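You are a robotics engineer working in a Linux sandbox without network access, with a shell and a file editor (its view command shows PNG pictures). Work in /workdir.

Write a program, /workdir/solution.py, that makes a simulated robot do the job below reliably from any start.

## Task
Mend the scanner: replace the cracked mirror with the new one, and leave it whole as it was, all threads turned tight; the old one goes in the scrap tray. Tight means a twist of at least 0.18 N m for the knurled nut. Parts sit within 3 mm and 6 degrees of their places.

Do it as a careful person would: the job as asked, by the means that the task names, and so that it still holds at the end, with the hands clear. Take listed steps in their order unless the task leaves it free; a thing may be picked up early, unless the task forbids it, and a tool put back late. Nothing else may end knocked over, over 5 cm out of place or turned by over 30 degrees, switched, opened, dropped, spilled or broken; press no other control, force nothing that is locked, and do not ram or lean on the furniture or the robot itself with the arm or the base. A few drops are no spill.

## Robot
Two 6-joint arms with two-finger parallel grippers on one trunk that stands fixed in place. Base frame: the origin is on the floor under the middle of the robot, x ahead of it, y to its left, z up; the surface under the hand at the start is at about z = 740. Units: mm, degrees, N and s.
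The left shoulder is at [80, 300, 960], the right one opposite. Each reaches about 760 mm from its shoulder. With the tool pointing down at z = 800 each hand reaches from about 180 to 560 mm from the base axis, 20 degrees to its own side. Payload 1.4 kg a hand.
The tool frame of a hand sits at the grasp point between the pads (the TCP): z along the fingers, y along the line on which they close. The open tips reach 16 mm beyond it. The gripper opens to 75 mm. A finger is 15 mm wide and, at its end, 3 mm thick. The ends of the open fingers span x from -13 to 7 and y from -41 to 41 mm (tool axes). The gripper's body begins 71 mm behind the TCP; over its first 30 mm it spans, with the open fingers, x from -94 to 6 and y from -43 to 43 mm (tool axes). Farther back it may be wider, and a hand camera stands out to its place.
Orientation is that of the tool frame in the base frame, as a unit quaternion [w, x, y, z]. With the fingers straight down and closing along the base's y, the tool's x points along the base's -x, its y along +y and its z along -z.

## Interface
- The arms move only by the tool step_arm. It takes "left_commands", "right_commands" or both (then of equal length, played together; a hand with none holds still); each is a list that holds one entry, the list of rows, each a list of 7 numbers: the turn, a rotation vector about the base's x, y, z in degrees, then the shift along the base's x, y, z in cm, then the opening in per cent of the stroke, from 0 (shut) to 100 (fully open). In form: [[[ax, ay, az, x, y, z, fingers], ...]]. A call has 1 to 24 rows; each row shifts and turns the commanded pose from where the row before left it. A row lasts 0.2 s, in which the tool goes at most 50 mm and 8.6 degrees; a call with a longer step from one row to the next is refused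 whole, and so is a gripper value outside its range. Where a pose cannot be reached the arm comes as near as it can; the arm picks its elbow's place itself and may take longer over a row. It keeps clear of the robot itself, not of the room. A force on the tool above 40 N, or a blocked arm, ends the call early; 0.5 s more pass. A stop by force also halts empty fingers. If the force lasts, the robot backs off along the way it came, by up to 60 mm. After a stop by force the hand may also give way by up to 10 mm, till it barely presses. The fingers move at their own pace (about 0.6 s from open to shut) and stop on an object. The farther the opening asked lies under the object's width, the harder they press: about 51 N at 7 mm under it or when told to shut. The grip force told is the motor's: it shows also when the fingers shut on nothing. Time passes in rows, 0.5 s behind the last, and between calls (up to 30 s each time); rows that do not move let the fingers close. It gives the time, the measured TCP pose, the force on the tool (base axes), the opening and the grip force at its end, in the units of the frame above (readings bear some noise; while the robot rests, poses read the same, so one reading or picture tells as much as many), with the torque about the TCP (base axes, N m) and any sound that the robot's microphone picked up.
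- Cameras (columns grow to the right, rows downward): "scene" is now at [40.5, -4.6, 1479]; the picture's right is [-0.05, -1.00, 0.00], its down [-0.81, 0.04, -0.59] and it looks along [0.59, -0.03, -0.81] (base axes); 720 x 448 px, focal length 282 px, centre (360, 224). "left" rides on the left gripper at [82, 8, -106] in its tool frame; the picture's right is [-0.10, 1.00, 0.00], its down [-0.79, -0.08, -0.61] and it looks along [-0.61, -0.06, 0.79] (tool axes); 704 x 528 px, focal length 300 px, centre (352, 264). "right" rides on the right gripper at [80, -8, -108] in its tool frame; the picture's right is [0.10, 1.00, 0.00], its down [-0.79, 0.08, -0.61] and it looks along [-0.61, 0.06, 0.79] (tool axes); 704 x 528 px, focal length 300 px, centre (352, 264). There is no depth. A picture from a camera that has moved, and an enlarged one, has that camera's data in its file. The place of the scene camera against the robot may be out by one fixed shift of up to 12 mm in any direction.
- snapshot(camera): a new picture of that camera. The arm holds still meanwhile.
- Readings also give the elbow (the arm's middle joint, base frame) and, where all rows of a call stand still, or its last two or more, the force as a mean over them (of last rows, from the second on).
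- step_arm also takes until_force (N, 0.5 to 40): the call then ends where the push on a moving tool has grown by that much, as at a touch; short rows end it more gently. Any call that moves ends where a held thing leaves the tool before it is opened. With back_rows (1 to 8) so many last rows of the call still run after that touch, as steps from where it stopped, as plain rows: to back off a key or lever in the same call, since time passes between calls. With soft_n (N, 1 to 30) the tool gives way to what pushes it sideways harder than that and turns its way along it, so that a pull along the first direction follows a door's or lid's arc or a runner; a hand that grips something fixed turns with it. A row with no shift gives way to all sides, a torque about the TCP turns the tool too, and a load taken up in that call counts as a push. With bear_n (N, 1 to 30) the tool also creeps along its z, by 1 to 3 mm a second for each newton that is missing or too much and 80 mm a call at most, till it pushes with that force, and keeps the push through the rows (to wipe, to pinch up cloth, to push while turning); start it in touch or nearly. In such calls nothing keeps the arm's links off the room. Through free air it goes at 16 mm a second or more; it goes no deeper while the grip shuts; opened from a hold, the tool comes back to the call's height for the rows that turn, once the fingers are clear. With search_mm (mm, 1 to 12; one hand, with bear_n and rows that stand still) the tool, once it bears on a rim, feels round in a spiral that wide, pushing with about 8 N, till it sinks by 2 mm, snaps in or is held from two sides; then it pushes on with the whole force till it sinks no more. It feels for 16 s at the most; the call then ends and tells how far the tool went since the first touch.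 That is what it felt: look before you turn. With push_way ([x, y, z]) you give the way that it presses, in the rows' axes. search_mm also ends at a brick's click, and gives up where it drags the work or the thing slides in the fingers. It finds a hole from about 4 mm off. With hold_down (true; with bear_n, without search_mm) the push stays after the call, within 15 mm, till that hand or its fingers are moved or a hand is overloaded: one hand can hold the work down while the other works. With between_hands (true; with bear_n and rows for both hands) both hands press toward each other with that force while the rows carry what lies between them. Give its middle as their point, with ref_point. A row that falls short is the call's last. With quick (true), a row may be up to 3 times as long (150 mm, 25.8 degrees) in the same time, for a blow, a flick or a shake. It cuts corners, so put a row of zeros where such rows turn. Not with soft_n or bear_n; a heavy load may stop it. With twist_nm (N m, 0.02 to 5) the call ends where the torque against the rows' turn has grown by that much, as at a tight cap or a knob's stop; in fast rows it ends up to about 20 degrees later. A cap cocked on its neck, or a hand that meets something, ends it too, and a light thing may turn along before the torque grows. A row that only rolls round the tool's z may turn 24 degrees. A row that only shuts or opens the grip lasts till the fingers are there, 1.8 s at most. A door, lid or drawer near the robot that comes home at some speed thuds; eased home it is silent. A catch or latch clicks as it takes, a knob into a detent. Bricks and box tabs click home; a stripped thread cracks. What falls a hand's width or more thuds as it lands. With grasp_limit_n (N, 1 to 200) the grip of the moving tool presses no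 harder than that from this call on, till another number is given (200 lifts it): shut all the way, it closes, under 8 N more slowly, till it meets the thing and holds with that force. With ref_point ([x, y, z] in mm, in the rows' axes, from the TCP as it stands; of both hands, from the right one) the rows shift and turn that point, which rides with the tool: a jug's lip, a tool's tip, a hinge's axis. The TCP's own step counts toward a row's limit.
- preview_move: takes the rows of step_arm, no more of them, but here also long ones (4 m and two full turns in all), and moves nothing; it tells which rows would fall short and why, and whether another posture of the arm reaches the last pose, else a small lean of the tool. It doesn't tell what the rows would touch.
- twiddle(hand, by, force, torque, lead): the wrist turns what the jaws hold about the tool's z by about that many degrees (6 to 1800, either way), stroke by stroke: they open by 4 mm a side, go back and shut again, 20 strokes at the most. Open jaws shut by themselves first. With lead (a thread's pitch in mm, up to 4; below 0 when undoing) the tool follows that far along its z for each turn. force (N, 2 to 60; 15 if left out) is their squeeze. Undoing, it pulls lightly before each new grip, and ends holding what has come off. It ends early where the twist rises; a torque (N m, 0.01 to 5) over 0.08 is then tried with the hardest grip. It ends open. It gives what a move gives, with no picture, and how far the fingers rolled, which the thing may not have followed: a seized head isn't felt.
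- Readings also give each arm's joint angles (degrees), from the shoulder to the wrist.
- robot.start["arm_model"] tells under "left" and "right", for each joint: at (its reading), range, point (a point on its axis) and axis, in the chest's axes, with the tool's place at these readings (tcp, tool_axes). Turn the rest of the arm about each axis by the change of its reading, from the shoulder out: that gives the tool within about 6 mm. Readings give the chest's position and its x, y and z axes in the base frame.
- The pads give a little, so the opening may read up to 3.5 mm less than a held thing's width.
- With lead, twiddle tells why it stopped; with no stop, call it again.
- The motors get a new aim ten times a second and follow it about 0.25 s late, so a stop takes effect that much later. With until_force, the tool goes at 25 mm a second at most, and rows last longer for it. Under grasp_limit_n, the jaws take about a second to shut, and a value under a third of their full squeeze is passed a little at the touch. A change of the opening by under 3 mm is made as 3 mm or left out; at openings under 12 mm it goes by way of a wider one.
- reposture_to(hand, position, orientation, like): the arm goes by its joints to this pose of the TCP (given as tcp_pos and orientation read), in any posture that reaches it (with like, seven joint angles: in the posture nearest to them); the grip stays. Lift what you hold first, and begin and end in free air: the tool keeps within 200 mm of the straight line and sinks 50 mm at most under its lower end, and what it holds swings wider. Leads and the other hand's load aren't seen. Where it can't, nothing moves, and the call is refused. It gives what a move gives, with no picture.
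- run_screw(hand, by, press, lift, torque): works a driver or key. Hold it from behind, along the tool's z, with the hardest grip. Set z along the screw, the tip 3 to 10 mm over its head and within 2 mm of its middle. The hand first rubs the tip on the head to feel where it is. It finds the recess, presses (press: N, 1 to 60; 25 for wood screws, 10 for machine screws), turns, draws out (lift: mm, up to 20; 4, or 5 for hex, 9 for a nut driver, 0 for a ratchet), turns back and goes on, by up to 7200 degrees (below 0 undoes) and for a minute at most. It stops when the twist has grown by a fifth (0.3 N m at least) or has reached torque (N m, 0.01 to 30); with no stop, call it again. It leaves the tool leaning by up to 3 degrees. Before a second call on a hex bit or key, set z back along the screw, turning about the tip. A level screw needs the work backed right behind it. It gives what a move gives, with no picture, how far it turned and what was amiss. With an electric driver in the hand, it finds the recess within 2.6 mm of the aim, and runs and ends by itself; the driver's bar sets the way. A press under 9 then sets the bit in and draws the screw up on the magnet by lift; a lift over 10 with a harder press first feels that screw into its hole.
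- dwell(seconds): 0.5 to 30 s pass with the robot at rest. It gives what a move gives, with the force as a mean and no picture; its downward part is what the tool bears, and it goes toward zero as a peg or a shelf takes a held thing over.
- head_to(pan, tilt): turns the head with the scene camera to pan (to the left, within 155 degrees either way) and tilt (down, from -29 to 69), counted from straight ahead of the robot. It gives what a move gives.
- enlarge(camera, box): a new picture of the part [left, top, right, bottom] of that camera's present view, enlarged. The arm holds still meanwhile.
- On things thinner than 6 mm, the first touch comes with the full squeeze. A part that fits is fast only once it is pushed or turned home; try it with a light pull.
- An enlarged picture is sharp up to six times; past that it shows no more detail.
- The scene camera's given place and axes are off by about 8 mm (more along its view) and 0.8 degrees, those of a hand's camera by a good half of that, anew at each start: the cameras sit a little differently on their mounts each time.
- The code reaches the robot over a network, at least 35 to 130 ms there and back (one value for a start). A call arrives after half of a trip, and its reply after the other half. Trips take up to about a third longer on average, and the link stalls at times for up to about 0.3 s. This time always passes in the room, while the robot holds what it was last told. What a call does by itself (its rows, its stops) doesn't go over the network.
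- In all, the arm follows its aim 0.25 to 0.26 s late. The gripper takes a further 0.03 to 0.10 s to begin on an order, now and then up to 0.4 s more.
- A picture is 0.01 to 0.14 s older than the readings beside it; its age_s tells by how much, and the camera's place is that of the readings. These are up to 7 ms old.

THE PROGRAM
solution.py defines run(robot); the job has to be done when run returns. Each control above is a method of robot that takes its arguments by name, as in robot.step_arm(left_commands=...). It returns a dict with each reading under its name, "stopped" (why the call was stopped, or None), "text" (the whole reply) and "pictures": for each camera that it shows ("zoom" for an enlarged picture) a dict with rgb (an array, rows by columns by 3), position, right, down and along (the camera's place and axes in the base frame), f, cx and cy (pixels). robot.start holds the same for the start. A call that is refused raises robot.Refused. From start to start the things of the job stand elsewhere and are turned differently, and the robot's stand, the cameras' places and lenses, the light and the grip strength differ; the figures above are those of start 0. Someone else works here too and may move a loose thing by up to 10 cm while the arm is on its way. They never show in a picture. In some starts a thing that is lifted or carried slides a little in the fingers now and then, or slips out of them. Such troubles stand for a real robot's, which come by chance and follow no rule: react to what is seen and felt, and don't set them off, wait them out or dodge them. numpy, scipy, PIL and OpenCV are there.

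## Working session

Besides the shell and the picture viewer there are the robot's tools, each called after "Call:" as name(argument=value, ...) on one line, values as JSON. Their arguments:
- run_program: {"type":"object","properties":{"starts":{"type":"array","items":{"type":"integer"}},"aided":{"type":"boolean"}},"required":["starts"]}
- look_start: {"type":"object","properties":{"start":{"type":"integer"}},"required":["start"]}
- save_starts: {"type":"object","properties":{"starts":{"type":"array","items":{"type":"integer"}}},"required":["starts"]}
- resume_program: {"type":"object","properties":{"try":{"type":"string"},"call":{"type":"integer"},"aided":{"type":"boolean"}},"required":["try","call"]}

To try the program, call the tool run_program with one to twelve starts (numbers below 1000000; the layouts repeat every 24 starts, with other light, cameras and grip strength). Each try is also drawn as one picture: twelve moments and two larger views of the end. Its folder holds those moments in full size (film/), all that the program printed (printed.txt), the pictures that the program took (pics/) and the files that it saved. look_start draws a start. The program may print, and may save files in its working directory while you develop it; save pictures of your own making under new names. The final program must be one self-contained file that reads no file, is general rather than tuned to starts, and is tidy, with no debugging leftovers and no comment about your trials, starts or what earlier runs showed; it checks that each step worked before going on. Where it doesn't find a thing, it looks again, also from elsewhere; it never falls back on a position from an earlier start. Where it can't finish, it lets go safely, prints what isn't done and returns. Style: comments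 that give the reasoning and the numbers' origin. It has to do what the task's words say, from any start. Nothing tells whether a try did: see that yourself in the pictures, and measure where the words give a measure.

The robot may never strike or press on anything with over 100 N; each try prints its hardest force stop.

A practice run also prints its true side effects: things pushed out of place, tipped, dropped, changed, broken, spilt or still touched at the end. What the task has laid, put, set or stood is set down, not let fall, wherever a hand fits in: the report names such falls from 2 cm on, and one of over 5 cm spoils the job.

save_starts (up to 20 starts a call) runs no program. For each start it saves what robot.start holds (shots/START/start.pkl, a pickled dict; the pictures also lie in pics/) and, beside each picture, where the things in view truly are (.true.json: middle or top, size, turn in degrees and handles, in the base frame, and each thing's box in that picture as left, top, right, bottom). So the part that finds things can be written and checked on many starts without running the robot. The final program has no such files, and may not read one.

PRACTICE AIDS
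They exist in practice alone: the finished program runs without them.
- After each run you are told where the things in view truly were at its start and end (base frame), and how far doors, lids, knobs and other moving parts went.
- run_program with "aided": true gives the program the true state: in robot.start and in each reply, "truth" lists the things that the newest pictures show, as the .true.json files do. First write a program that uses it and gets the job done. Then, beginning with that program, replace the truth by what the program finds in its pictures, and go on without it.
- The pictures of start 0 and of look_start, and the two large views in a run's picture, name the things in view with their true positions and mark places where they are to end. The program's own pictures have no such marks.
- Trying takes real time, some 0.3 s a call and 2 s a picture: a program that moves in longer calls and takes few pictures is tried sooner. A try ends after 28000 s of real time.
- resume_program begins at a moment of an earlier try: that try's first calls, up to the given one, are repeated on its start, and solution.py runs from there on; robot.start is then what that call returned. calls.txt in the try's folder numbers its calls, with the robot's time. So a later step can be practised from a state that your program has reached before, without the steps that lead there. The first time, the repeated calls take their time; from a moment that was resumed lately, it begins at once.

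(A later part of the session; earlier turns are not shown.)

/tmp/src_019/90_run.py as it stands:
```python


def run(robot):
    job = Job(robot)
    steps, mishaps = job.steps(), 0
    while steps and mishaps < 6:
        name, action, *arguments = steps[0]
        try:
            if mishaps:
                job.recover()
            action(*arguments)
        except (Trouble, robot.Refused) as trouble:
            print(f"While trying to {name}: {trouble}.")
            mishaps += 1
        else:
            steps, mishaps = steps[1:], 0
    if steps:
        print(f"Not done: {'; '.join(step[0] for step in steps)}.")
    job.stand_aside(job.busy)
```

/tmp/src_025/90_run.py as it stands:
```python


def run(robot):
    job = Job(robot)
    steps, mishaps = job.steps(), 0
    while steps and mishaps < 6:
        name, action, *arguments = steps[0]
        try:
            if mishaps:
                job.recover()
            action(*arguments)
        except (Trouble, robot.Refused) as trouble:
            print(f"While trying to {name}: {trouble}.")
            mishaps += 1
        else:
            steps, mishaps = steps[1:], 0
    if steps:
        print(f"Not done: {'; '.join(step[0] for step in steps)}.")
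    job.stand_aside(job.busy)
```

```bash
cd /workdir && cat src/30_vision.py src/35_table.py src/50_planning.py
```

```text
# ---------------------------------------------------------------- fitting shapes to pictures

class Picture:
    def __init__(self, data):
        self.rgb = cv2.GaussianBlur(np.asarray(data["rgb"], np.float32), (0, 0), 0.9)
        self.f, self.centre = data["f"], np.array([data["cx"], data["cy"]]) - 0.5
        u, _, vt = np.linalg.svd(np.c_[data["right"], data["down"], data["along"]])
        self.told = pose(data["position"], u @ vt)   # the camera's pose as the robot tells it
        self.size = np.array(self.rgb.shape[1::-1])
        # The direction of the local edges, scaled against the picture's own grain and not by their
        # contrast: the faint window then counts as much as the black head, and clutter cancels out.
        dx, dy = (cv2.Sobel(self.rgb, cv2.CV_32F, *order) for order in ((1, 0), (0, 1)))
        tensor = np.dstack([(dx * dx - dy * dy).sum(2), (2 * dx * dy).sum(2), (dx * dx + dy * dy).sum(2)])
        tensor = cv2.GaussianBlur(tensor, (0, 0), 1.0)
        self.directions = tensor[..., :2] / (tensor[..., 2:] + np.percentile(tensor[..., 2], 30) * 1.5 + 1e-3)
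        self.directions = self.directions.astype(np.float32)

    def project(self, points):
        return self.f * points[..., :2] / np.maximum(points[..., 2:], 1) + self.centre

    def rays(self, pixels):
        return np.c_[(pixels - self.centre) / self.f, np.ones(len(pixels))]

    def inside(self, pixels, rim=4):
        return ((pixels > rim) & (pixels < self.size - 1 - rim)).all(-1)

    def colours(self, pixels, image=None):
        """Colours at a two-dimensional array of pixels."""
        pixels = pixels.astype(np.float32)
        return cv2.remap(self.rgb if image is None else image, pixels[..., 0], pixels[..., 1],
                         cv2.INTER_LINEAR, borderMode=cv2.BORDER_REPLICATE)

    def alignment(self, pixels, normals):
        """1 where an edge runs across the normal, 0 on plain or cluttered ground, -1 where along it."""
        doubled = np.c_[normals[:, 0] ** 2 - normals[:, 1] ** 2, 2 * normals[:, 0] * normals[:, 1]]
        return np.einsum("ijk,jk->ij", self.colours(pixels, self.directions), doubled.astype(np.float32))

    def edges(self, pixels, normals, contrast, reach):
        """How far along each normal the edge lies, and its strength. 'contrast' is the unit colour
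        difference expected from outside to inside, or NaN where any will do."""
        s = np.arange(-reach - 1.5, reach + 1.6, 0.5)
        line = pixels[:, None] + normals[:, None] * s[:, None]
        along = normals[:, None, ::-1] * [1.5, -1.5]
        profile = sum(self.colours(line + k * along) for k in (-1, 0, 1)) / 3
        step, s = profile[:, :-2] - profile[:, 2:], s[2:-2]
        signed = np.maximum(np.einsum("ijk,ik->ij", step, np.nan_to_num(contrast)), 0)
        score = np.where(np.isnan(contrast[:, :1]), norm(step, axis=2), signed)
        before, here, after = score[:, :-2], score[:, 1:-1], score[:, 2:]
        peak = (here >= before) & (here > after)
        at = np.arange(len(pixels)), np.argmax(np.sqrt(here) * peak * np.exp(-0.5 * (s / reach) ** 2), 1)
        a, b, c = before[at], here[at], after[at]
        return s[at[1]] + 0.25 * np.clip((a - c) / np.minimum(a - 2 * b + c, -1e-6), -1, 1), b * peak[at]


def first_hit(scene, rays):
    """Index of the first solid on each ray from the camera, or -1. scene: (solid, pose) pairs."""
    nearest, index = np.full(len(rays), np.inf), np.full(len(rays), -1)
    units = rays / norm(rays, axis=1, keepdims=True)
    for i, (solid, T) in enumerate(scene):
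        near = np.flatnonzero(norm(np.cross(units, apply(T, solid.middle)), axis=1) < solid.radius)
        normals = solid.planes[:, :3] @ T[:3, :3].T
        slope = rays[near] @ normals.T
        t = (normals @ T[:3, 3] - solid.planes[:, 3]) / np.where(slope == 0, 1e-9, slope)
        enter, leave = np.where(slope < 0, t, -np.inf).max(1), np.where(slope >= 0, t, np.inf).min(1)
        hit = (enter < leave) & (enter > 0) & (enter < nearest[near])
        nearest[near[hit]], index[near[hit]] = enter[hit], i
    return index


def outline(picture, solid, T, spacing=6):
    """Points on a solid's outline (camera frame) and their outward normals in the picture."""
    points = apply(T, solid.points)
    pixels = picture.project(points)
    a = cv2.convexHull(pixels.astype(np.float32), returnPoints=False)[:, 0]
    b = np.roll(a, -1)
    side = pixels[b] - pixels[a]
    length = np.maximum(norm(side, axis=1), 1e-9)
    run = np.r_[0, np.cumsum(length)]
    count = int(np.clip(run[-1] / spacing, 16, 400))
    s = (np.arange(count) + 0.5) * run[-1] / count
    k = np.searchsorted(run, s) - 1
    w = ((s - run[k]) / length[k])[:, None]
    return points[a[k]] * (1 - w) + points[b[k]] * w, side[k, ::-1] * [1, -1] / length[k, None]


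def visible_edges(picture, model, T, others):
    """The points of a model's outline that nothing hides: points, normals, expected contrast."""
    scene = [(solid, T) for solid in model] + list(others)
    traces = [(i, *outline(picture, solid, T)) for i, solid in enumerate(model) if solid.traced]
    own = np.concatenate([np.full(len(points), i) for i, points, _ in traces])
    points, normals = (np.vstack([trace[k] for trace in traces]) for k in (1, 2))
    pixels = picture.project(points)
    within = first_hit(scene, picture.rays(pixels - 1.5 * normals))
    beyond = first_hit(scene, picture.rays(pixels + 1.5 * normals))
    colours = np.array([solid.colour for solid, _ in scene] + [TEAL], float)
    trusted = np.array([solid.traced for solid, _ in scene] + [True])
    contrast = colours[own] - colours[beyond]
    size = norm(contrast, axis=1)
    keep = picture.inside(pixels) & (within == own) & (beyond != own) & trusted[beyond] & ~(size < 15)
    return points[keep], normals[keep], contrast[keep] / size[keep, None]


class Fit:
    """A pose in the camera's frame, with the count and share of outline points that bear it out
    and the information that they hold about a nudge of it."""

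    def __init__(self, T, count=0, share=0.0, information=np.zeros((6, 6))):
        self.T, self.count, self.share, self.information = T, count, share, information
        self.merit = share * count / (count + 10)   # a few points may agree by chance


def fit(picture, edges_at, T, spread, reaches=(7, 5, 4, 3, 3)):
    """Move pose T till the outline edges_at(T) lies on the picture's edges. 'spread' tells how far
    it may lie from where it begins, in its own axes."""
    expected = T
    prior = np.diag(1 / np.square(np.array(spread, float)))
    for reach in reaches:
        points, normals, contrast = edges_at(T)
        if len(points) < 8:
            return Fit(T)
        offset, strength = picture.edges(picture.project(points), normals, contrast, reach)
        slope = np.c_[normals, -(normals * points[:, :2]).sum(1) / points[:, 2]] * (picture.f / points[:, 2:])
        slope = slope @ T[:3, :3]
        J = np.c_[slope, np.radians(np.cross(apply(inv(T), points), slope))]
        pull, x = prior @ gap(np.eye(4), inv(expected) @ T), np.zeros(6)
        # Tukey weights, tightened step by step; neighbouring points err alike, hence the half.
        for limit in np.geomspace(reach * 1.2, max(reach * 0.45, 1.5), 6):
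            weight = 0.5 * np.clip(strength / 6, 0, 1) * np.clip(1 - ((offset - J @ x) / limit) ** 2, 0, 1) ** 2
            information = (J.T * weight) @ J
            x = np.linalg.solve(information + prior, (J.T * weight) @ offset - pull)
        T = T @ nudge(x)
    found = picture.project(points) + normals * offset[:, None]
    good = (abs(offset - J @ x) < 1.5) & (strength > 0) & (picture.alignment(found[None], normals)[0] > 0.4)
    return Fit(T, int(good.sum()), good.mean(), information)


def search(picture, edges_at, expected, spread, reach, turns=(0,), lifts=(0,), axis=2, allowed=None):
    """Find a thing that may have slid by 'reach' across one axis of its frame, and turned about or
    moved along that axis by any of 'turns' and 'lifts'. The likeliest allowed places are fitted."""
    along, plane = np.eye(3)[axis], np.delete(np.eye(3), axis, 0)
    step, half = 3 * expected[2, 3] / picture.f, min(reach, 25)   # three pixels; one outline serves 50 mm
    shifts = grid((half, step), (half, step)) @ plane @ expected[:3, :3].T
    candidates = []
    for tile, turn, lift in product(grid((reach + 24, 50), (reach + 24, 50)) @ plane, turns, lifts):
        T = expected @ pose(tile + lift * along, rot(turn * along))
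        points, normals, _ = edges_at(T)
        if len(points) >= 16:
            some = slice(None, None, 1 + len(points) // 100)
            scores = picture.alignment(picture.project(points[some] + shifts[:, None]), normals[some]).mean(1)
            for _ in range(2):
                best = shifts[scores.argmax()]
                candidates.append((scores.max() * len(points) / (len(points) + 15), pose(best) @ T))
                scores[norm(shifts - best, axis=1) < 2.5 * step] = -1
    candidates.sort(key=lambda candidate: -candidate[0])
    likeliest = [T for _, T in candidates if allowed is None or allowed(T)][:6 + reach // 5]
    fits = [fit(picture, edges_at, T, spread) for T in likeliest]
    return max(fits, key=lambda found: found.merit, default=Fit(expected))


def grid(*axes):
    """All combinations of values from -half to half in steps, for (half, step) pairs."""
    values = [np.arange(-(half // step), half // step + 1) * step for half, step in axes]
    return np.stack(np.meshgrid(*values, indexing="ij"), -1).reshape(-1, len(axes))


def finger_edges(picture, T, width):
    """The outline of both fingers, dark against anything, for a tool pose T in the camera's frame."""
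    points, tangents = [], []
    for side in (1, -1):
        corners = (FINGER + [0, width / 2, 0]) * [1, side, 1]
        for a, b, n in zip(corners, corners[1:], (24, 6, 3, 10, 14)):
            points.append(a + (b - a) * np.linspace(0.2, 0.8, n)[:, None])
            tangents.append(np.tile((b - a) * side / 100, (n, 1)))
    points, tangents = np.vstack(points), np.vstack(tangents)
    pixels = picture.project(apply(T, points))
    along = picture.project(apply(T, points + tangents)) - pixels
    normals = along[:, ::-1] * [1, -1] / norm(along, axis=1, keepdims=True)
    keep = picture.inside(pixels)
    return apply(T, points)[keep], normals[keep], np.full((keep.sum(), 3), -3 ** -0.5)


def body_edges(picture, model, T, others):
    """As visible_edges, without the foot of a side that is seen at under 22 degrees: such a side
    mirrors the table, and its outline vanishes."""
    points, normals, contrast = visible_edges(picture, model, T, others)
    local = apply(inv(T), points)
    to_camera = inv(T)[:3, 3] - local
    facing = to_camera[:, :2] * np.sign(local[:, :2]) * (abs(local[:, :2]) > (63.5, 38.5))
    keep = (local[:, 2] > -5) | (facing.max(1) > np.sin(np.radians(22)) * norm(to_camera, axis=1))
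    return points[keep], normals[keep], contrast[keep]



# ---------------------------------------------------------------- the table seen from above

class TableMap:
    """A picture laid flat on the table, in cells of 3 mm. A thing covers its own foot in it and the
    part of the table that it hides."""
    CELL, CORNER, SHAPE = 3.0, np.array([120.0, -900.0]), (280, 600)

    def __init__(self, picture, camera):
        self.eye = camera[:3, 3]
        points = apply(inv(camera), self.place(np.indices(self.SHAPE).transpose(1, 2, 0)))
        pixels = picture.project(points)
        self.seen = picture.inside(pixels, 1) & (points[..., 2] > 30)
        red, green, blue = np.log(picture.colours(pixels) + 4).transpose(2, 0, 1)
        # Log ratios don't change with brightness, and a colour cast only shifts them, so they are
        # counted from the table's own. Its mottling and shadows spread them by 0.15 and 0.03.
        teal = self.seen & (red - green < -0.18) & (abs(blue - green) < 0.25)
        warm, cool, light = (v - (np.median(v[teal]) if teal.any() else 0) for v in (red - green, blue - green, green))
        self.bare = self.seen & (abs(warm) < 0.22) & (abs(cool) < 0.1) & (abs(light) < 0.9)
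        self.hues = {"yellow": cool < -0.7, "red": warm > 1.1, "blue": (warm < -0.33) & (cool > 0.03)}

    def place(self, cells):
        xy = self.CORNER + self.CELL * np.asarray(cells)
        return np.concatenate([xy, np.full(xy.shape[:-1] + (1,), TABLE)], -1)

    def cell(self, points):
        return np.round((points[..., :2] - self.CORNER) / self.CELL).astype(int)

    def patches(self, hue, height):
        """Where things of that hue and mean height may stand, the largest first. A patch with no
        bare table round it is a drawing on the leaflet or belongs to the next table."""
        count, labels, stats, middles = cv2.connectedComponentsWithStats(np.uint8(self.hues[hue] & self.seen))
        found = []
        for i in 1 + np.argsort(-stats[1:, cv2.CC_STAT_AREA])[:12]:
            round_it = (cv2.dilate(np.uint8(labels == i), np.ones((13, 13))) > 0) & (labels != i)
            if stats[i, cv2.CC_STAT_AREA] >= 6 and self.bare[round_it].mean() > 0.15:
                p = self.place(middles[i, ::-1])
                found.append(p[:2] + (self.eye - p)[:2] * height / (self.eye[2] - TABLE))
        return found[:3]

    def shadow(self, points, rim=0):
        """The cells that a convex thing (world points) covers, grown by 'rim'."""
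        rays = points - self.eye
        cells = self.cell(self.eye + rays * (TABLE - self.eye[2]) / np.minimum(rays[:, 2:], -1))
        mask = cv2.fillConvexPoly(np.zeros(self.SHAPE, np.uint8), cv2.convexHull(np.int32(cells[:, ::-1])), 1)
        return cv2.dilate(mask, np.ones((1 + 2 * int(rim / self.CELL),) * 2)) > 0

    def room(self):
        """Each cell's distance from anything that isn't bare table."""
        return cv2.distanceTransform(np.uint8(self.bare), cv2.DIST_L2, 5) * self.CELL

    def strangers(self, known):
        """Blocks round whatever else stands on the table, such as the leaflet. Each is as high as
        the far end of its shadow allows. 'known' marks the cells of the job's own things."""
        table = self.shadow(self.place(np.argwhere(self.room() > 20)))
        things = cv2.morphologyEx(np.uint8(table & self.seen & ~self.bare & ~known), cv2.MORPH_OPEN, np.ones((5, 5)))
        blocks = []
        for contour in cv2.findContours(things, cv2.RETR_EXTERNAL, cv2.CHAIN_APPROX_SIMPLE)[0]:
            corners = self.place(cv2.approxPolyDP(cv2.convexHull(contour), 1.5, True)[:, 0, ::-1])
            away = norm((corners - self.eye)[:, :2], axis=1)
            top = min(TABLE + (self.eye[2] - TABLE) * (1 - away.min() / away.max()), 940)
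            for a, b in zip(corners, np.roll(corners, 1, 0)):
                blocks.append([*(a + b)[:2] / 2, top, np.arctan2(*(b - a)[1::-1]), norm(b - a) / 2, 0, 3])
        return np.reshape(blocks, (-1, 7))


# ---------------------------------------------------------------- planning grips and paths

def block(top, r=0.0, x=0.0, y=0.0, hx=0.0, hy=0.0):
    """An obstacle seen from above: a rectangle of half sizes hx, hy, grown by r, that reaches up to
    'top'. The hand always comes from above, so what lies under an overhang doesn't matter."""
    return [x, y, top, 0.0, hx, hy, r]


def blocks_at(blocks, T):
    blocks = np.array(blocks, float)
    blocks[:, :3] = apply(upright(*T[:3, 3], yaw_of(T)), blocks[:, :3])
    blocks[:, 3] += np.radians(yaw_of(T))
    return blocks


def distances(points, blocks):
    """Level and upward distance of each point from each block."""
    x, y, top, yaw, hx, hy, r = blocks.T
    dx, dy, c, s = points[:, :1] - x, points[:, 1:2] - y, np.cos(yaw), np.sin(yaw)
    level = np.hypot(np.maximum(abs(dx * c + dy * s) - hx, 0), np.maximum(abs(dy * c - dx * s) - hy, 0)) - r
    return np.maximum(level, 0), np.maximum(points[:, 2:] - top, 0)


def finger_points():
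    """Points round a finger's cross-sections, closer together than a stud is thick."""
    points = []
    for z in np.r_[15.5:-48:-4, -52:-72:-9]:
        back = np.interp(-z, [-15.5, -7.1, 32.4, 71], [4, -11.6, -47, -84])
        thick = np.interp(-z, [-15.5, 12.7, 31, 71], [3, 7.6, 15, 26])
        xs, ys = np.linspace(back, 6, 2 + int((6 - back) / 5)), np.linspace(0, thick, 2 + int(thick / 5))
        points += [box(xs, (0, thick), (z,)), box((back, 6), ys, (z,))]
    return np.unique(np.vstack(points), axis=0)


FINGER_POINTS = finger_points()
# The gripper's body, the motor behind it, and the camera with its bracket.
HAND_POINTS = np.vstack([box(np.linspace(-94, 6, 9), np.linspace(-58, 58, 9), (-71,)),
                         box((-94, -44, 6), (-58, 0, 58), (-86, -101)),
                         turned([(40, z) for z in (-125, -150, -175, -200)], -44, n=10),
                         box((66, 86, 106), (-26, 0, 26), (-96, -120, -144)),
                         box((25, 45), (-14, 14), (-112, -140))])


def hand_room(T, width, blocks):
    """How freely the hand stands, where 1 is enough: 3 mm beside and 1.5 mm under the fingers, and
    10 mm round the rest of it, which a tilt of the hand moves farther."""
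    half = FINGER_POINTS + [0, width / 2, 0]
    level, up = distances(apply(T, np.vstack([half, half * [1, -1, 1]])), blocks)
    return min(np.hypot(level / 3, up / 1.5).min(), np.hypot(*distances(apply(T, HAND_POINTS), blocks)).min() / 10)


def bearing(arm, p):
    return np.degrees(np.arctan2(p[1] - arm.base[1], p[0] - arm.base[0]))


def arm_room(arm, T):
    """As hand_room, for the joints: 1 is 4 degrees from the nearest limit. A joint meets its hard
    stop by its true angle, so its offset counts too, with half as much again for its play."""
    angles = posture(arm.base, arm.reading_for(T, 1))[0]
    offsets = arm.survey.x[arm.survey.block[arm.side][:6]]
    return (min(joint_room(angles), joint_room(angles + 1.5 * offsets)) - arm.margin) / 4


PINCH = np.array([-1.5, 0.0, 8.0])   # the middle of the pads' wedge-shaped ends, in the tool frame
LEANS = range(10, 46, 5)             # a leant hand reaches farther; past 45 its camera meets the table
YAWS = range(0, 360, 10)
PLAY = 12.0                          # how much wider than a part the fingers open to pass it
SAFE = 886.0                         # over the scanner's top (870), wherever it may have been moved to


def pinching(p, yaw, lean):
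    """The tool pose that has the pads' ends at p."""
    return tool_pose(p, yaw, lean) @ pose(-PINCH)


def over(T, hang):
    """T raised till what hangs that far below it is at the safe height."""
    return raised(T, max(0, SAFE + hang - T[2, 3]))


def grip_merits(arms, part, T, blocks):
    """How well each arm holds a part at T, by lean and by the hand's yaw against the part's: over
    0 where there is room enough, and best with a slight lean and an unrolled wrist."""
    p = apply(T, (0, 0, part.pinch))
    merits = np.full((len(arms), len(LEANS), len(YAWS)), -9.0)
    for (i, arm), (j, lean), (k, yaw) in product(*map(enumerate, (arms, LEANS, YAWS))):
        roll = abs(wrap(yaw_of(T) + yaw - bearing(arm, p)))
        if roll < 115 and norm(p[:2] - arm.base[:2]) < 700:
            G = pinching(p, yaw_of(T) + yaw, lean)
            room = min(arm_room(arm, G), arm_room(arm, over(G, part.pinch + 8)))
            if room > 0:
                room = min(room, hand_room(G, part.width + PLAY, blocks), 1.6)
            merits[i, j, k] = room - 1 + (room >= 1) * (0.5 - abs(lean - 15) / 120 - roll / 600)
    return merits


def common_grip(here, there, turns):
    """The best grip that serves at both ends, for a goal that may be turned by any of 'turns'.
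    The lean is the same at both, so the part stays upright. Gives merit, arm, lean, yaw, turn."""
    both = np.array([np.minimum(here, np.roll(there, -turn // 10, 2)) for turn in turns])
    n, i, j, k = np.unravel_index(both.argmax(), both.shape)
    return both.max(), i, LEANS[j], YAWS[k], turns[n]


def widest_sweep(arm, p, width, blocks):
    """The lean and the ends of the longest stroke with which a hand can turn a nut pinched at p."""
    best = (0, 0, 0, 0)
    for lean in LEANS:
        first = None
        for yaw in bearing(arm, p) + np.arange(-100, 101, 10):
            G = pinching(p, yaw, lean)
            if min(arm_room(arm, G), arm_room(arm, over(G, 20))) < 1 or hand_room(G, width, blocks) < 1:
                first = None
                continue
            first = yaw if first is None else first
            best = max(best, ((yaw - first) * (1 - abs(lean - 15) / 100), lean, first, yaw))
    return best[1:]


def crossing(arm, start, goal, height, extra_lean):
    """Poses from over 'start' to over 'goal', swung round the arm's base no lower than 'height'.
    The hand's yaw is counted from the arm's bearing, so the wrist never rolls through its stop."""
    ends = []
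    for T in (start, goal):
        turn = bearing(arm, T[:3, 3])
        ends.append([turn, norm(T[:2, 3] - arm.base[:2]), max(T[2, 3], height), wrap(yaw_of(T) - turn), lean_of(T)])
    first, last = np.array(ends)
    n = 1 + int(max(norm(goal[:2, 3] - start[:2, 3]) / 30, abs(last - first)[3:].max() / 7.5))
    poses = [raised(start, first[2] - start[2, 3])]
    for s in np.arange(1, n) / n:
        turn, reach, z, yaw, lean = first + (last - first) * s
        x, y = arm.base[:2] + reach * np.array([np.cos(np.radians(turn)), np.sin(np.radians(turn))])
        poses.append(tool_pose((x, y, z), turn + yaw, lean + extra_lean * np.sin(np.pi * s)))
    return poses + [raised(goal, last[2] - goal[2, 3])]


def route(arm, goal, blocks, hang):
    """The lowest free crossing to over 'goal' that keeps the fingers or their load at a safe height."""
    for height, extra_lean in product(np.arange(SAFE + hang, 1010, 15), (0, 12, 24)):
        poses = crossing(arm, arm.tool, goal, height, extra_lean)
        if all(arm_room(arm, T) > 0 and hand_room(T, arm.opening, blocks) > 1 for T in poses[1:-1]):
            return poses
    raise Trouble(f"the {arm.side} hand finds no free way")
```

```bash
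cd /workdir && cat src/60_bench.py src/90_run.py
```

```text
# ---------------------------------------------------------------- the things, and keeping track of them

class Part:
    """A loose thing. T is its pose in the frame of what it is on: "table" (the world), "scanner"
    or an arm. It is held 'pinch' above its foot, where it is 'width' across; on its way into its
    seat it meets the first guide 'guide' above it. 'turns' are the yaws at which it looks alike."""

    def __init__(self, name, model, blocks, turns=YAWS, width=0.0, pinch=0.0, seat=(0, 0, 0), guide=0.0):
        self.name, self.model, self.blocks, self.turns = name, model, blocks, turns
        self.width, self.pinch, self.seat, self.guide = width, pinch, pose(seat), guide
        self.on, self.T = "scanner", self.seat
        self.astray = False   # it has fallen, or wasn't found where it belongs
        self.points = np.vstack([solid.points for solid in model])
        self.height, self.radius = self.points[:, 2].max(), norm(self.points[:, :2], axis=1).max()

    def surroundings(self, rim):
        r = self.radius + rim
        return box((-r, r), (-r, r), (-3, self.height + 3))

    def yaws_to_search(self):
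        """Yaws that turn its outline by a few millimetres each, up to where it looks alike again."""
        return {1: range(0, 360, 30), 2: range(0, 180, 10)}.get(len(self.turns), (0,))


BODY_BLOCKS = ([block(0, hx=67.5, hy=42.5), block(4.7, 32.6), block(18, 4)]
               + [block(top, r, x) for top, r in ((52, 5), (74, 3)) for x in (-POST, POST)])
FOUND = 0.62   # share of an outline that a picture must bear out; true fits have over 0.7, false ones under 0.5


class Bench:
    """What is known of the table, and the ways of looking at it."""

    def __init__(self, robot):
        self.robot, self.survey = robot, Survey()
        self.arms = [Arm(robot, side, self.survey) for side in ("right", "left")]
        self.busy = self.arms[0]   # the arm that is over the table; the other waits aside
        self.nuts = [Part("nut", NUT, [block(15, 13.4)], YAWS, 26.6, 12, (x, 0, 60), 14) for x in (POST, -POST)]
        self.head = Part("laser head", HEAD, [block(8, 29.7), block(8, 21, hx=26), block(8, 11.7, hx=POST),
                                              block(32, 16)], (0, 180), 32, 20, (0, 0, 52), 22)
        self.window = Part("window", WINDOW, [block(52, 28)], YAWS, 56, 36, guide=18)
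        self.shield = Part("light shield", SHIELD, [block(18, 23.5)], YAWS, 47, 16, guide=48)
        self.old, self.new = (Part(name, MIRROR, [block(3, 19.5), block(48, 15)], (0,), 30, 16, guide=18)
                              for name in ("cracked mirror", "new mirror"))
        walls = [block(30, 1.5, x, hy=54) for x in (-64, 64)] + [block(30, 1.5, y=y, hx=64) for y in (-54, 54)]
        self.tray = Part("scrap tray", TRAY, walls, (0, 180))
        self.parts = []    # those that have been found
        self.strangers, self.map = np.zeros((0, 7)), None

    def place(self, part):
        if part.on == "table":
            return part.T
        return (self.survey.body() if part.on == "scanner" else part.on.tool) @ part.T

    def load(self, arm):
        return next((part for part in self.parts if part.on is arm), None)

    def holds(self, arm, part):
        """The pads give, so the opening reads a millimetre or two under the width of what they hold."""
        return abs(arm.width - part.width + 1) < 3

    def blocks(self, without=None, floor=TABLE):
        standing = [part for part in self.parts if part is not without and part.on not in self.arms]
        return np.vstack([block(floor, 5000), self.strangers, blocks_at(BODY_BLOCKS, self.survey.body())]
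                         + [blocks_at(part.blocks, self.place(part)) for part in standing])

    def scenery(self, arm, parts, body=True):
        """The solids that may hide a thing from that arm's camera, with their poses in its frame."""
        things = [(TRAY_WALLS if part is self.tray else part.model, self.place(part)) for part in parts]
        things += [(hand_solids(arm.width, 1.5), arm.tool)] + [(BODY, self.survey.body())] * body
        to_camera = inv(arm.camera)
        return [(solid, to_camera @ T) for model, T in things for solid in model]

    # ---- moving about

    def hang(self, arm):
        """How far the fingers or their load reach below the tool."""
        part = self.load(arm)
        return 18.0 if part is None else max(18.0, arm.tool[2, 3] - apply(self.place(part), part.points)[:, 2].min())

    def go(self, arm, *poses, **options):
        if not arm.move(*poses, **options):
            raise Trouble(f"the {arm.side} hand was stopped: {arm.reply['stopped'] or 'out of reach'}")

    def travel(self, arm, goal):
        """Straight up, and across to over 'goal'."""
        poses = route(arm, goal, self.blocks(), self.hang(arm))
        if poses[0][2, 3] - arm.tool[2, 3] > 5:
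            self.go(arm, poses[0], mm=20)
        self.go(arm, *poses[1:], over(goal, self.hang(arm)), mm=35, degrees=8)

    def stand_aside(self, arm):
        """Beside the trunk, where the arm hides nothing from the head and meets no other arm."""
        way = 65 * arm.sign
        self.travel(arm, tool_pose([*apply(upright(*arm.base, way), (260, 0, 0))[:2], 990], way, 0))

    def viewpoints(self, arm, p, turns=(0, 45, -45, 85, -85)):
        """Travel to poses that point the fingers at p from different sides, yielding at each."""
        blocks = self.blocks()
        for turn in turns:
            for back, lean in product(range(130, 340, 30), (15, 25, 35, 45)):
                T = tool_pose(p, bearing(arm, p) + turn, lean) @ pose((0, 0, -back))
                if T[2, 3] > SAFE + self.hang(arm) and arm_room(arm, T) > 1 and hand_room(T, 75, blocks) > 3:
                    self.travel(arm, T)
                    yield
                    break

    def employ(self, arm):
        """Hand the table over to that arm. On its first turn it finds its camera's mount and then
        the errors of its joints, by looking at the scanner from three sides."""
        if self.busy is not arm:
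            self.stand_aside(self.busy)
        self.busy = arm
        if arm.views < 3:
            arm.opening = 75
            for _ in self.viewpoints(arm, apply(self.survey.body(), (0, 0, 14)), (0, 45, 85, 20, -45, -85, -20)):
                if (arm.calibrated or arm.calibrate()) and self.sight_body(arm, arm.views == 0):
                    arm.views += 1
        if arm.views < 3:
            raise Trouble(f"the {arm.side} hand doesn't see the scanner")

    # ---- looking

    def overview(self):
        """Find the scanner, the tray and the new mirror by their colours in the head's picture."""
        for arm in self.arms:
            self.stand_aside(arm)
        self.parts = self.nuts + [self.head, self.window, self.shield, self.old]
        for pan in (-10, -35, 15):
            self.robot.head_to(pan=pan, tilt=53)
            told = Picture(self.robot.snapshot(camera="scene")["pictures"]["scene"]).told
            picture = enlarged(self.robot, "scene", apply(inv(told), box((250, 760), (-680, 420), (TABLE,))))
            seen = self.spot_body(TableMap(picture, told), told)
            if seen is not None:
                break
        else:
            raise Trouble("the scanner is nowhere to be seen")
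        self.survey.x[:3] = [*seen[:2, 3], yaw_of(seen)]
        self.chart(TableMap(picture, told), [(self.stack(), seen)])
        self.employ(max(self.arms, key=self.fitness))
        # The hand has now measured the scanner too, which puts the head's picture right.
        self.map = TableMap(picture, self.survey.body() @ inv(seen) @ told)
        self.chart(self.map, [(self.stack(), self.survey.body())])
        for part, hue, height in ((self.tray, "red", 10), (self.new, "blue", 15)):
            self.discover(part, hue, height)

    def stack(self):
        """Points of the whole scanner, in its own frame."""
        return np.vstack([solid.points for solid in BODY] + [apply(part.seat, part.points) for part in self.nuts + [self.head]])

    def chart(self, table, things):
        known = [table.shadow(apply(T, points), 15) for points, T in things]
        for hue, part, height in (("red", self.tray, 10), ("blue", self.new, 15)):
            known += [table.shadow(part.surroundings(0) + [*xy, TABLE], 15) for xy in table.patches(hue, height)[:1]]
        self.strangers = table.strangers(np.any(known, 0))

    def spot_body(self, table, told):
        for xy in table.patches("yellow", 45):
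            guess = inv(told) @ upright(*xy, DECK)
            picture = enlarged(self.robot, "scene", apply(guess, box((-100, 100), (-100, 100), (-50, 90))))
            found = search(picture, self.body_outline(picture, []), guess, [10] * 3 + [1, 1, 10], 49,
                           range(0, 180, 10), (-15, 0, 15))
            if found.share > 0.5:
                return levelled(told @ found.T)
        return None

    def discover(self, part, hue, height):
        """Go and see the patches of a part's hue: those in the head's picture, then any that the
        hand's camera shows from round the scanner."""
        def confirmed(table):
            for xy in table.patches(hue, height):
                part.on, part.T = "table", upright(*xy, TABLE)
                if self.find(self.busy, part, True):
                    self.parts.append(part)
                    return True
            return False

        if confirmed(self.map):
            return
        for offset in ((120, 0), (60, -180), (60, 200), (-80, 0)):
            for _ in self.viewpoints(self.busy, self.survey.body()[:3, 3] + [*offset, 0], (60, -60)):
                if confirmed(TableMap(self.busy.picture(), self.busy.camera)):
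                    return
        raise Trouble(f"the {part.name} is nowhere to be seen")

    def fitness(self, arm):
        """The shorter of the strokes with which that arm can turn the two nuts."""
        return min(high - low for _, low, high in (self.sweep(arm, nut) for nut in self.nuts))

    def sweep(self, arm, nut):
        p = apply(self.survey.body() @ nut.seat, (0, 0, nut.pinch))
        return widest_sweep(arm, p, nut.width + PLAY, self.blocks(nut))

    def body_outline(self, picture, others):
        seated = [(solid, part.T) for part in self.parts if part.on == "scanner" for solid in part.model]
        return lambda T: body_edges(picture, BODY, T, others + [(solid, T @ seat) for solid, seat in seated])

    def fit_body(self, arm, lost=False):
        """The scanner's Fit in that arm's camera, or None. If it isn't where it was, search the whole view."""
        def attempt(T, zoom, *ranges):
            picture = arm.picture(apply(arm.mount @ T, box((-77, 77), (-52, 52), (-46, 20))) if zoom else None)
            others = self.scenery(arm, [part for part in self.parts if part.on is arm], False)
            return search(picture, self.body_outline(picture, others), T, *ranges)

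        arm.rest()
        expected, near = inv(arm.camera) @ self.survey.body(), ([5] * 3 + [2] * 3, 8)
        found = Fit(expected) if lost else attempt(expected, True, *near)
        if found.share < FOUND + 0.08 or found.count < 35:
            rough = attempt(expected, False, [20] * 3 + [5] * 3, 110, range(-40, 41, 10), (-15, 0, 15))
            found = attempt(rough.T, True, *near)
            # One corner, a screw's spacing off, can bear out 0.8 of 50 points. It takes more to move the scanner.
            if min(rough.merit, found.merit) < 0.72:
                return None
        return found

    def sight_body(self, arm, lost=False):
        """Measure the scanner, and with it the arm, from where the hand is."""
        found = self.fit_body(arm, lost)
        if found is not None:
            self.survey.update(arm, arm.reading, found)
        return found is not None

    def sight(self, arm, part, lost=False):
        """Measure a part that stands on the table, from where the hand is. Whoever moves it, moves
        it by 100 mm at most."""
        rest = [other for other in self.parts if other is not part]

        def vacant(T):
            p = (arm.camera @ T)[:2, 3]
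            return all(norm(p - other.T[:2, 3]) > 22 for other in rest
                       if other.on == "table" and self.tray not in (part, other))

        def attempt(reach, turns):
            picture = arm.picture(apply(inv(arm.tool) @ part.T, part.surroundings(reach)))
            others = self.scenery(arm, rest)
            found = search(picture, lambda T: visible_edges(picture, part.model, T, others), inv(arm.camera) @ part.T,
                           [4, 4, 2, 0.3, 0.3, 10], reach, turns, allowed=vacant)
            if found.share < FOUND or found.count < 25:
                return False
            part.T = levelled(arm.camera @ found.T)
            return True

        if not lost and attempt(10, (0,)):
            return True
        return attempt(120, part.yaws_to_search()) and attempt(10, part.yaws_to_search())

    def find(self, arm, part, lost=False):
        """Look at a part on the table, or at the scanner for a part on it, from one side after another."""
        for _ in self.viewpoints(arm, apply(self.place(part), (0, 0, part.height / 2))):
            if self.sight(arm, part, lost) if part.on == "table" else self.sight_body(arm):
                return True
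        return False

    def find_seated(self, arm, part, here=False, **ranges):
        """Look at a part in or on its seat from one side after another, beginning 'here' or at the
        first viewpoint. Yields its pose in the scanner's frame each time that it is seen."""
        for _ in chain([None] * here, self.viewpoints(arm, apply(self.place(part), (0, 0, part.height / 2)))):
            if self.sight_body(arm):
                T = self.sight_seated(arm, part, [0.8, 0.8, 2, 1.5, 1.5, 8], **ranges)
                if T is not None:
                    yield T

    def sight_seated(self, arm, part, spread, reach=0, turns=(0,), lifts=(0,)):
        """The pose of a part on the scanner in the scanner's frame, or None. To be called right
        after sight_body, so that the errors of the arm cancel."""
        picture = arm.picture(apply(inv(arm.tool) @ self.place(part), part.surroundings(8)))
        others = self.scenery(arm, [other for other in self.parts if other is not part])
        found = search(picture, lambda T: visible_edges(picture, part.model, T, others),
                       inv(arm.camera) @ self.place(part), spread, reach, turns, lifts)
        return inv(self.survey.body()) @ arm.camera @ found.T if found.share > FOUND and found.count > 20 else None

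    def sight_held(self, arm, part):
        """Measure how a part sits between the pads. It can slide along them and tip about the line
        on which they close, but hardly otherwise."""
        if not self.holds(arm, part):
            raise Trouble(f"the {part.name} isn't in the fingers")
        up = part.T[:3, 2] * [1, 0, 1] / norm(part.T[:3, 2] * [1, 0, 1])
        pads = pose(PINCH, np.c_[np.cross([0, 1, 0], up), [0, 1, 0], up])
        inner = inv(pads) @ part.T
        picture = arm.picture(apply(part.T, part.surroundings(10)))
        others = self.scenery(arm, [], False)

        def attempt(*ranges):
            return search(picture, lambda T: visible_edges(picture, part.model, T @ inner, others),
                          inv(arm.mount) @ pads, [2, 0.7, 2, 0.7, 1.5, 3], *ranges, axis=1)

        found, slid = attempt(2), attempt(12, range(-18, 19, 3))
        if slid.merit > found.merit + 0.05:
            found = slid
        if found.share < FOUND - 0.1:
            raise Trouble(f"the {part.name} isn't seen in the fingers")
        part.T = arm.mount @ found.T @ inner


def run(robot):
    """Every step starts from what is known of the parts, so one that has failed is simply begun again."""
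    job = Job(robot)
    steps, mishaps = job.steps(), 0
    while steps and mishaps < 8:
        name, action, *arguments = steps[0]
        try:
            if mishaps:
                job.recover()
            action(*arguments)
        except (Trouble, robot.Refused, ValueError) as trouble:   # ValueError: a picture that defies the arithmetic
            print(f"While trying to {name}: {trouble}.")
            mishaps += 1
        else:
            steps, mishaps = steps[1:], 0
    job.withdraw()
    print(f"Not done: {'; '.join(step[0] for step in steps)}." if steps else "The scanner is mended.")
```

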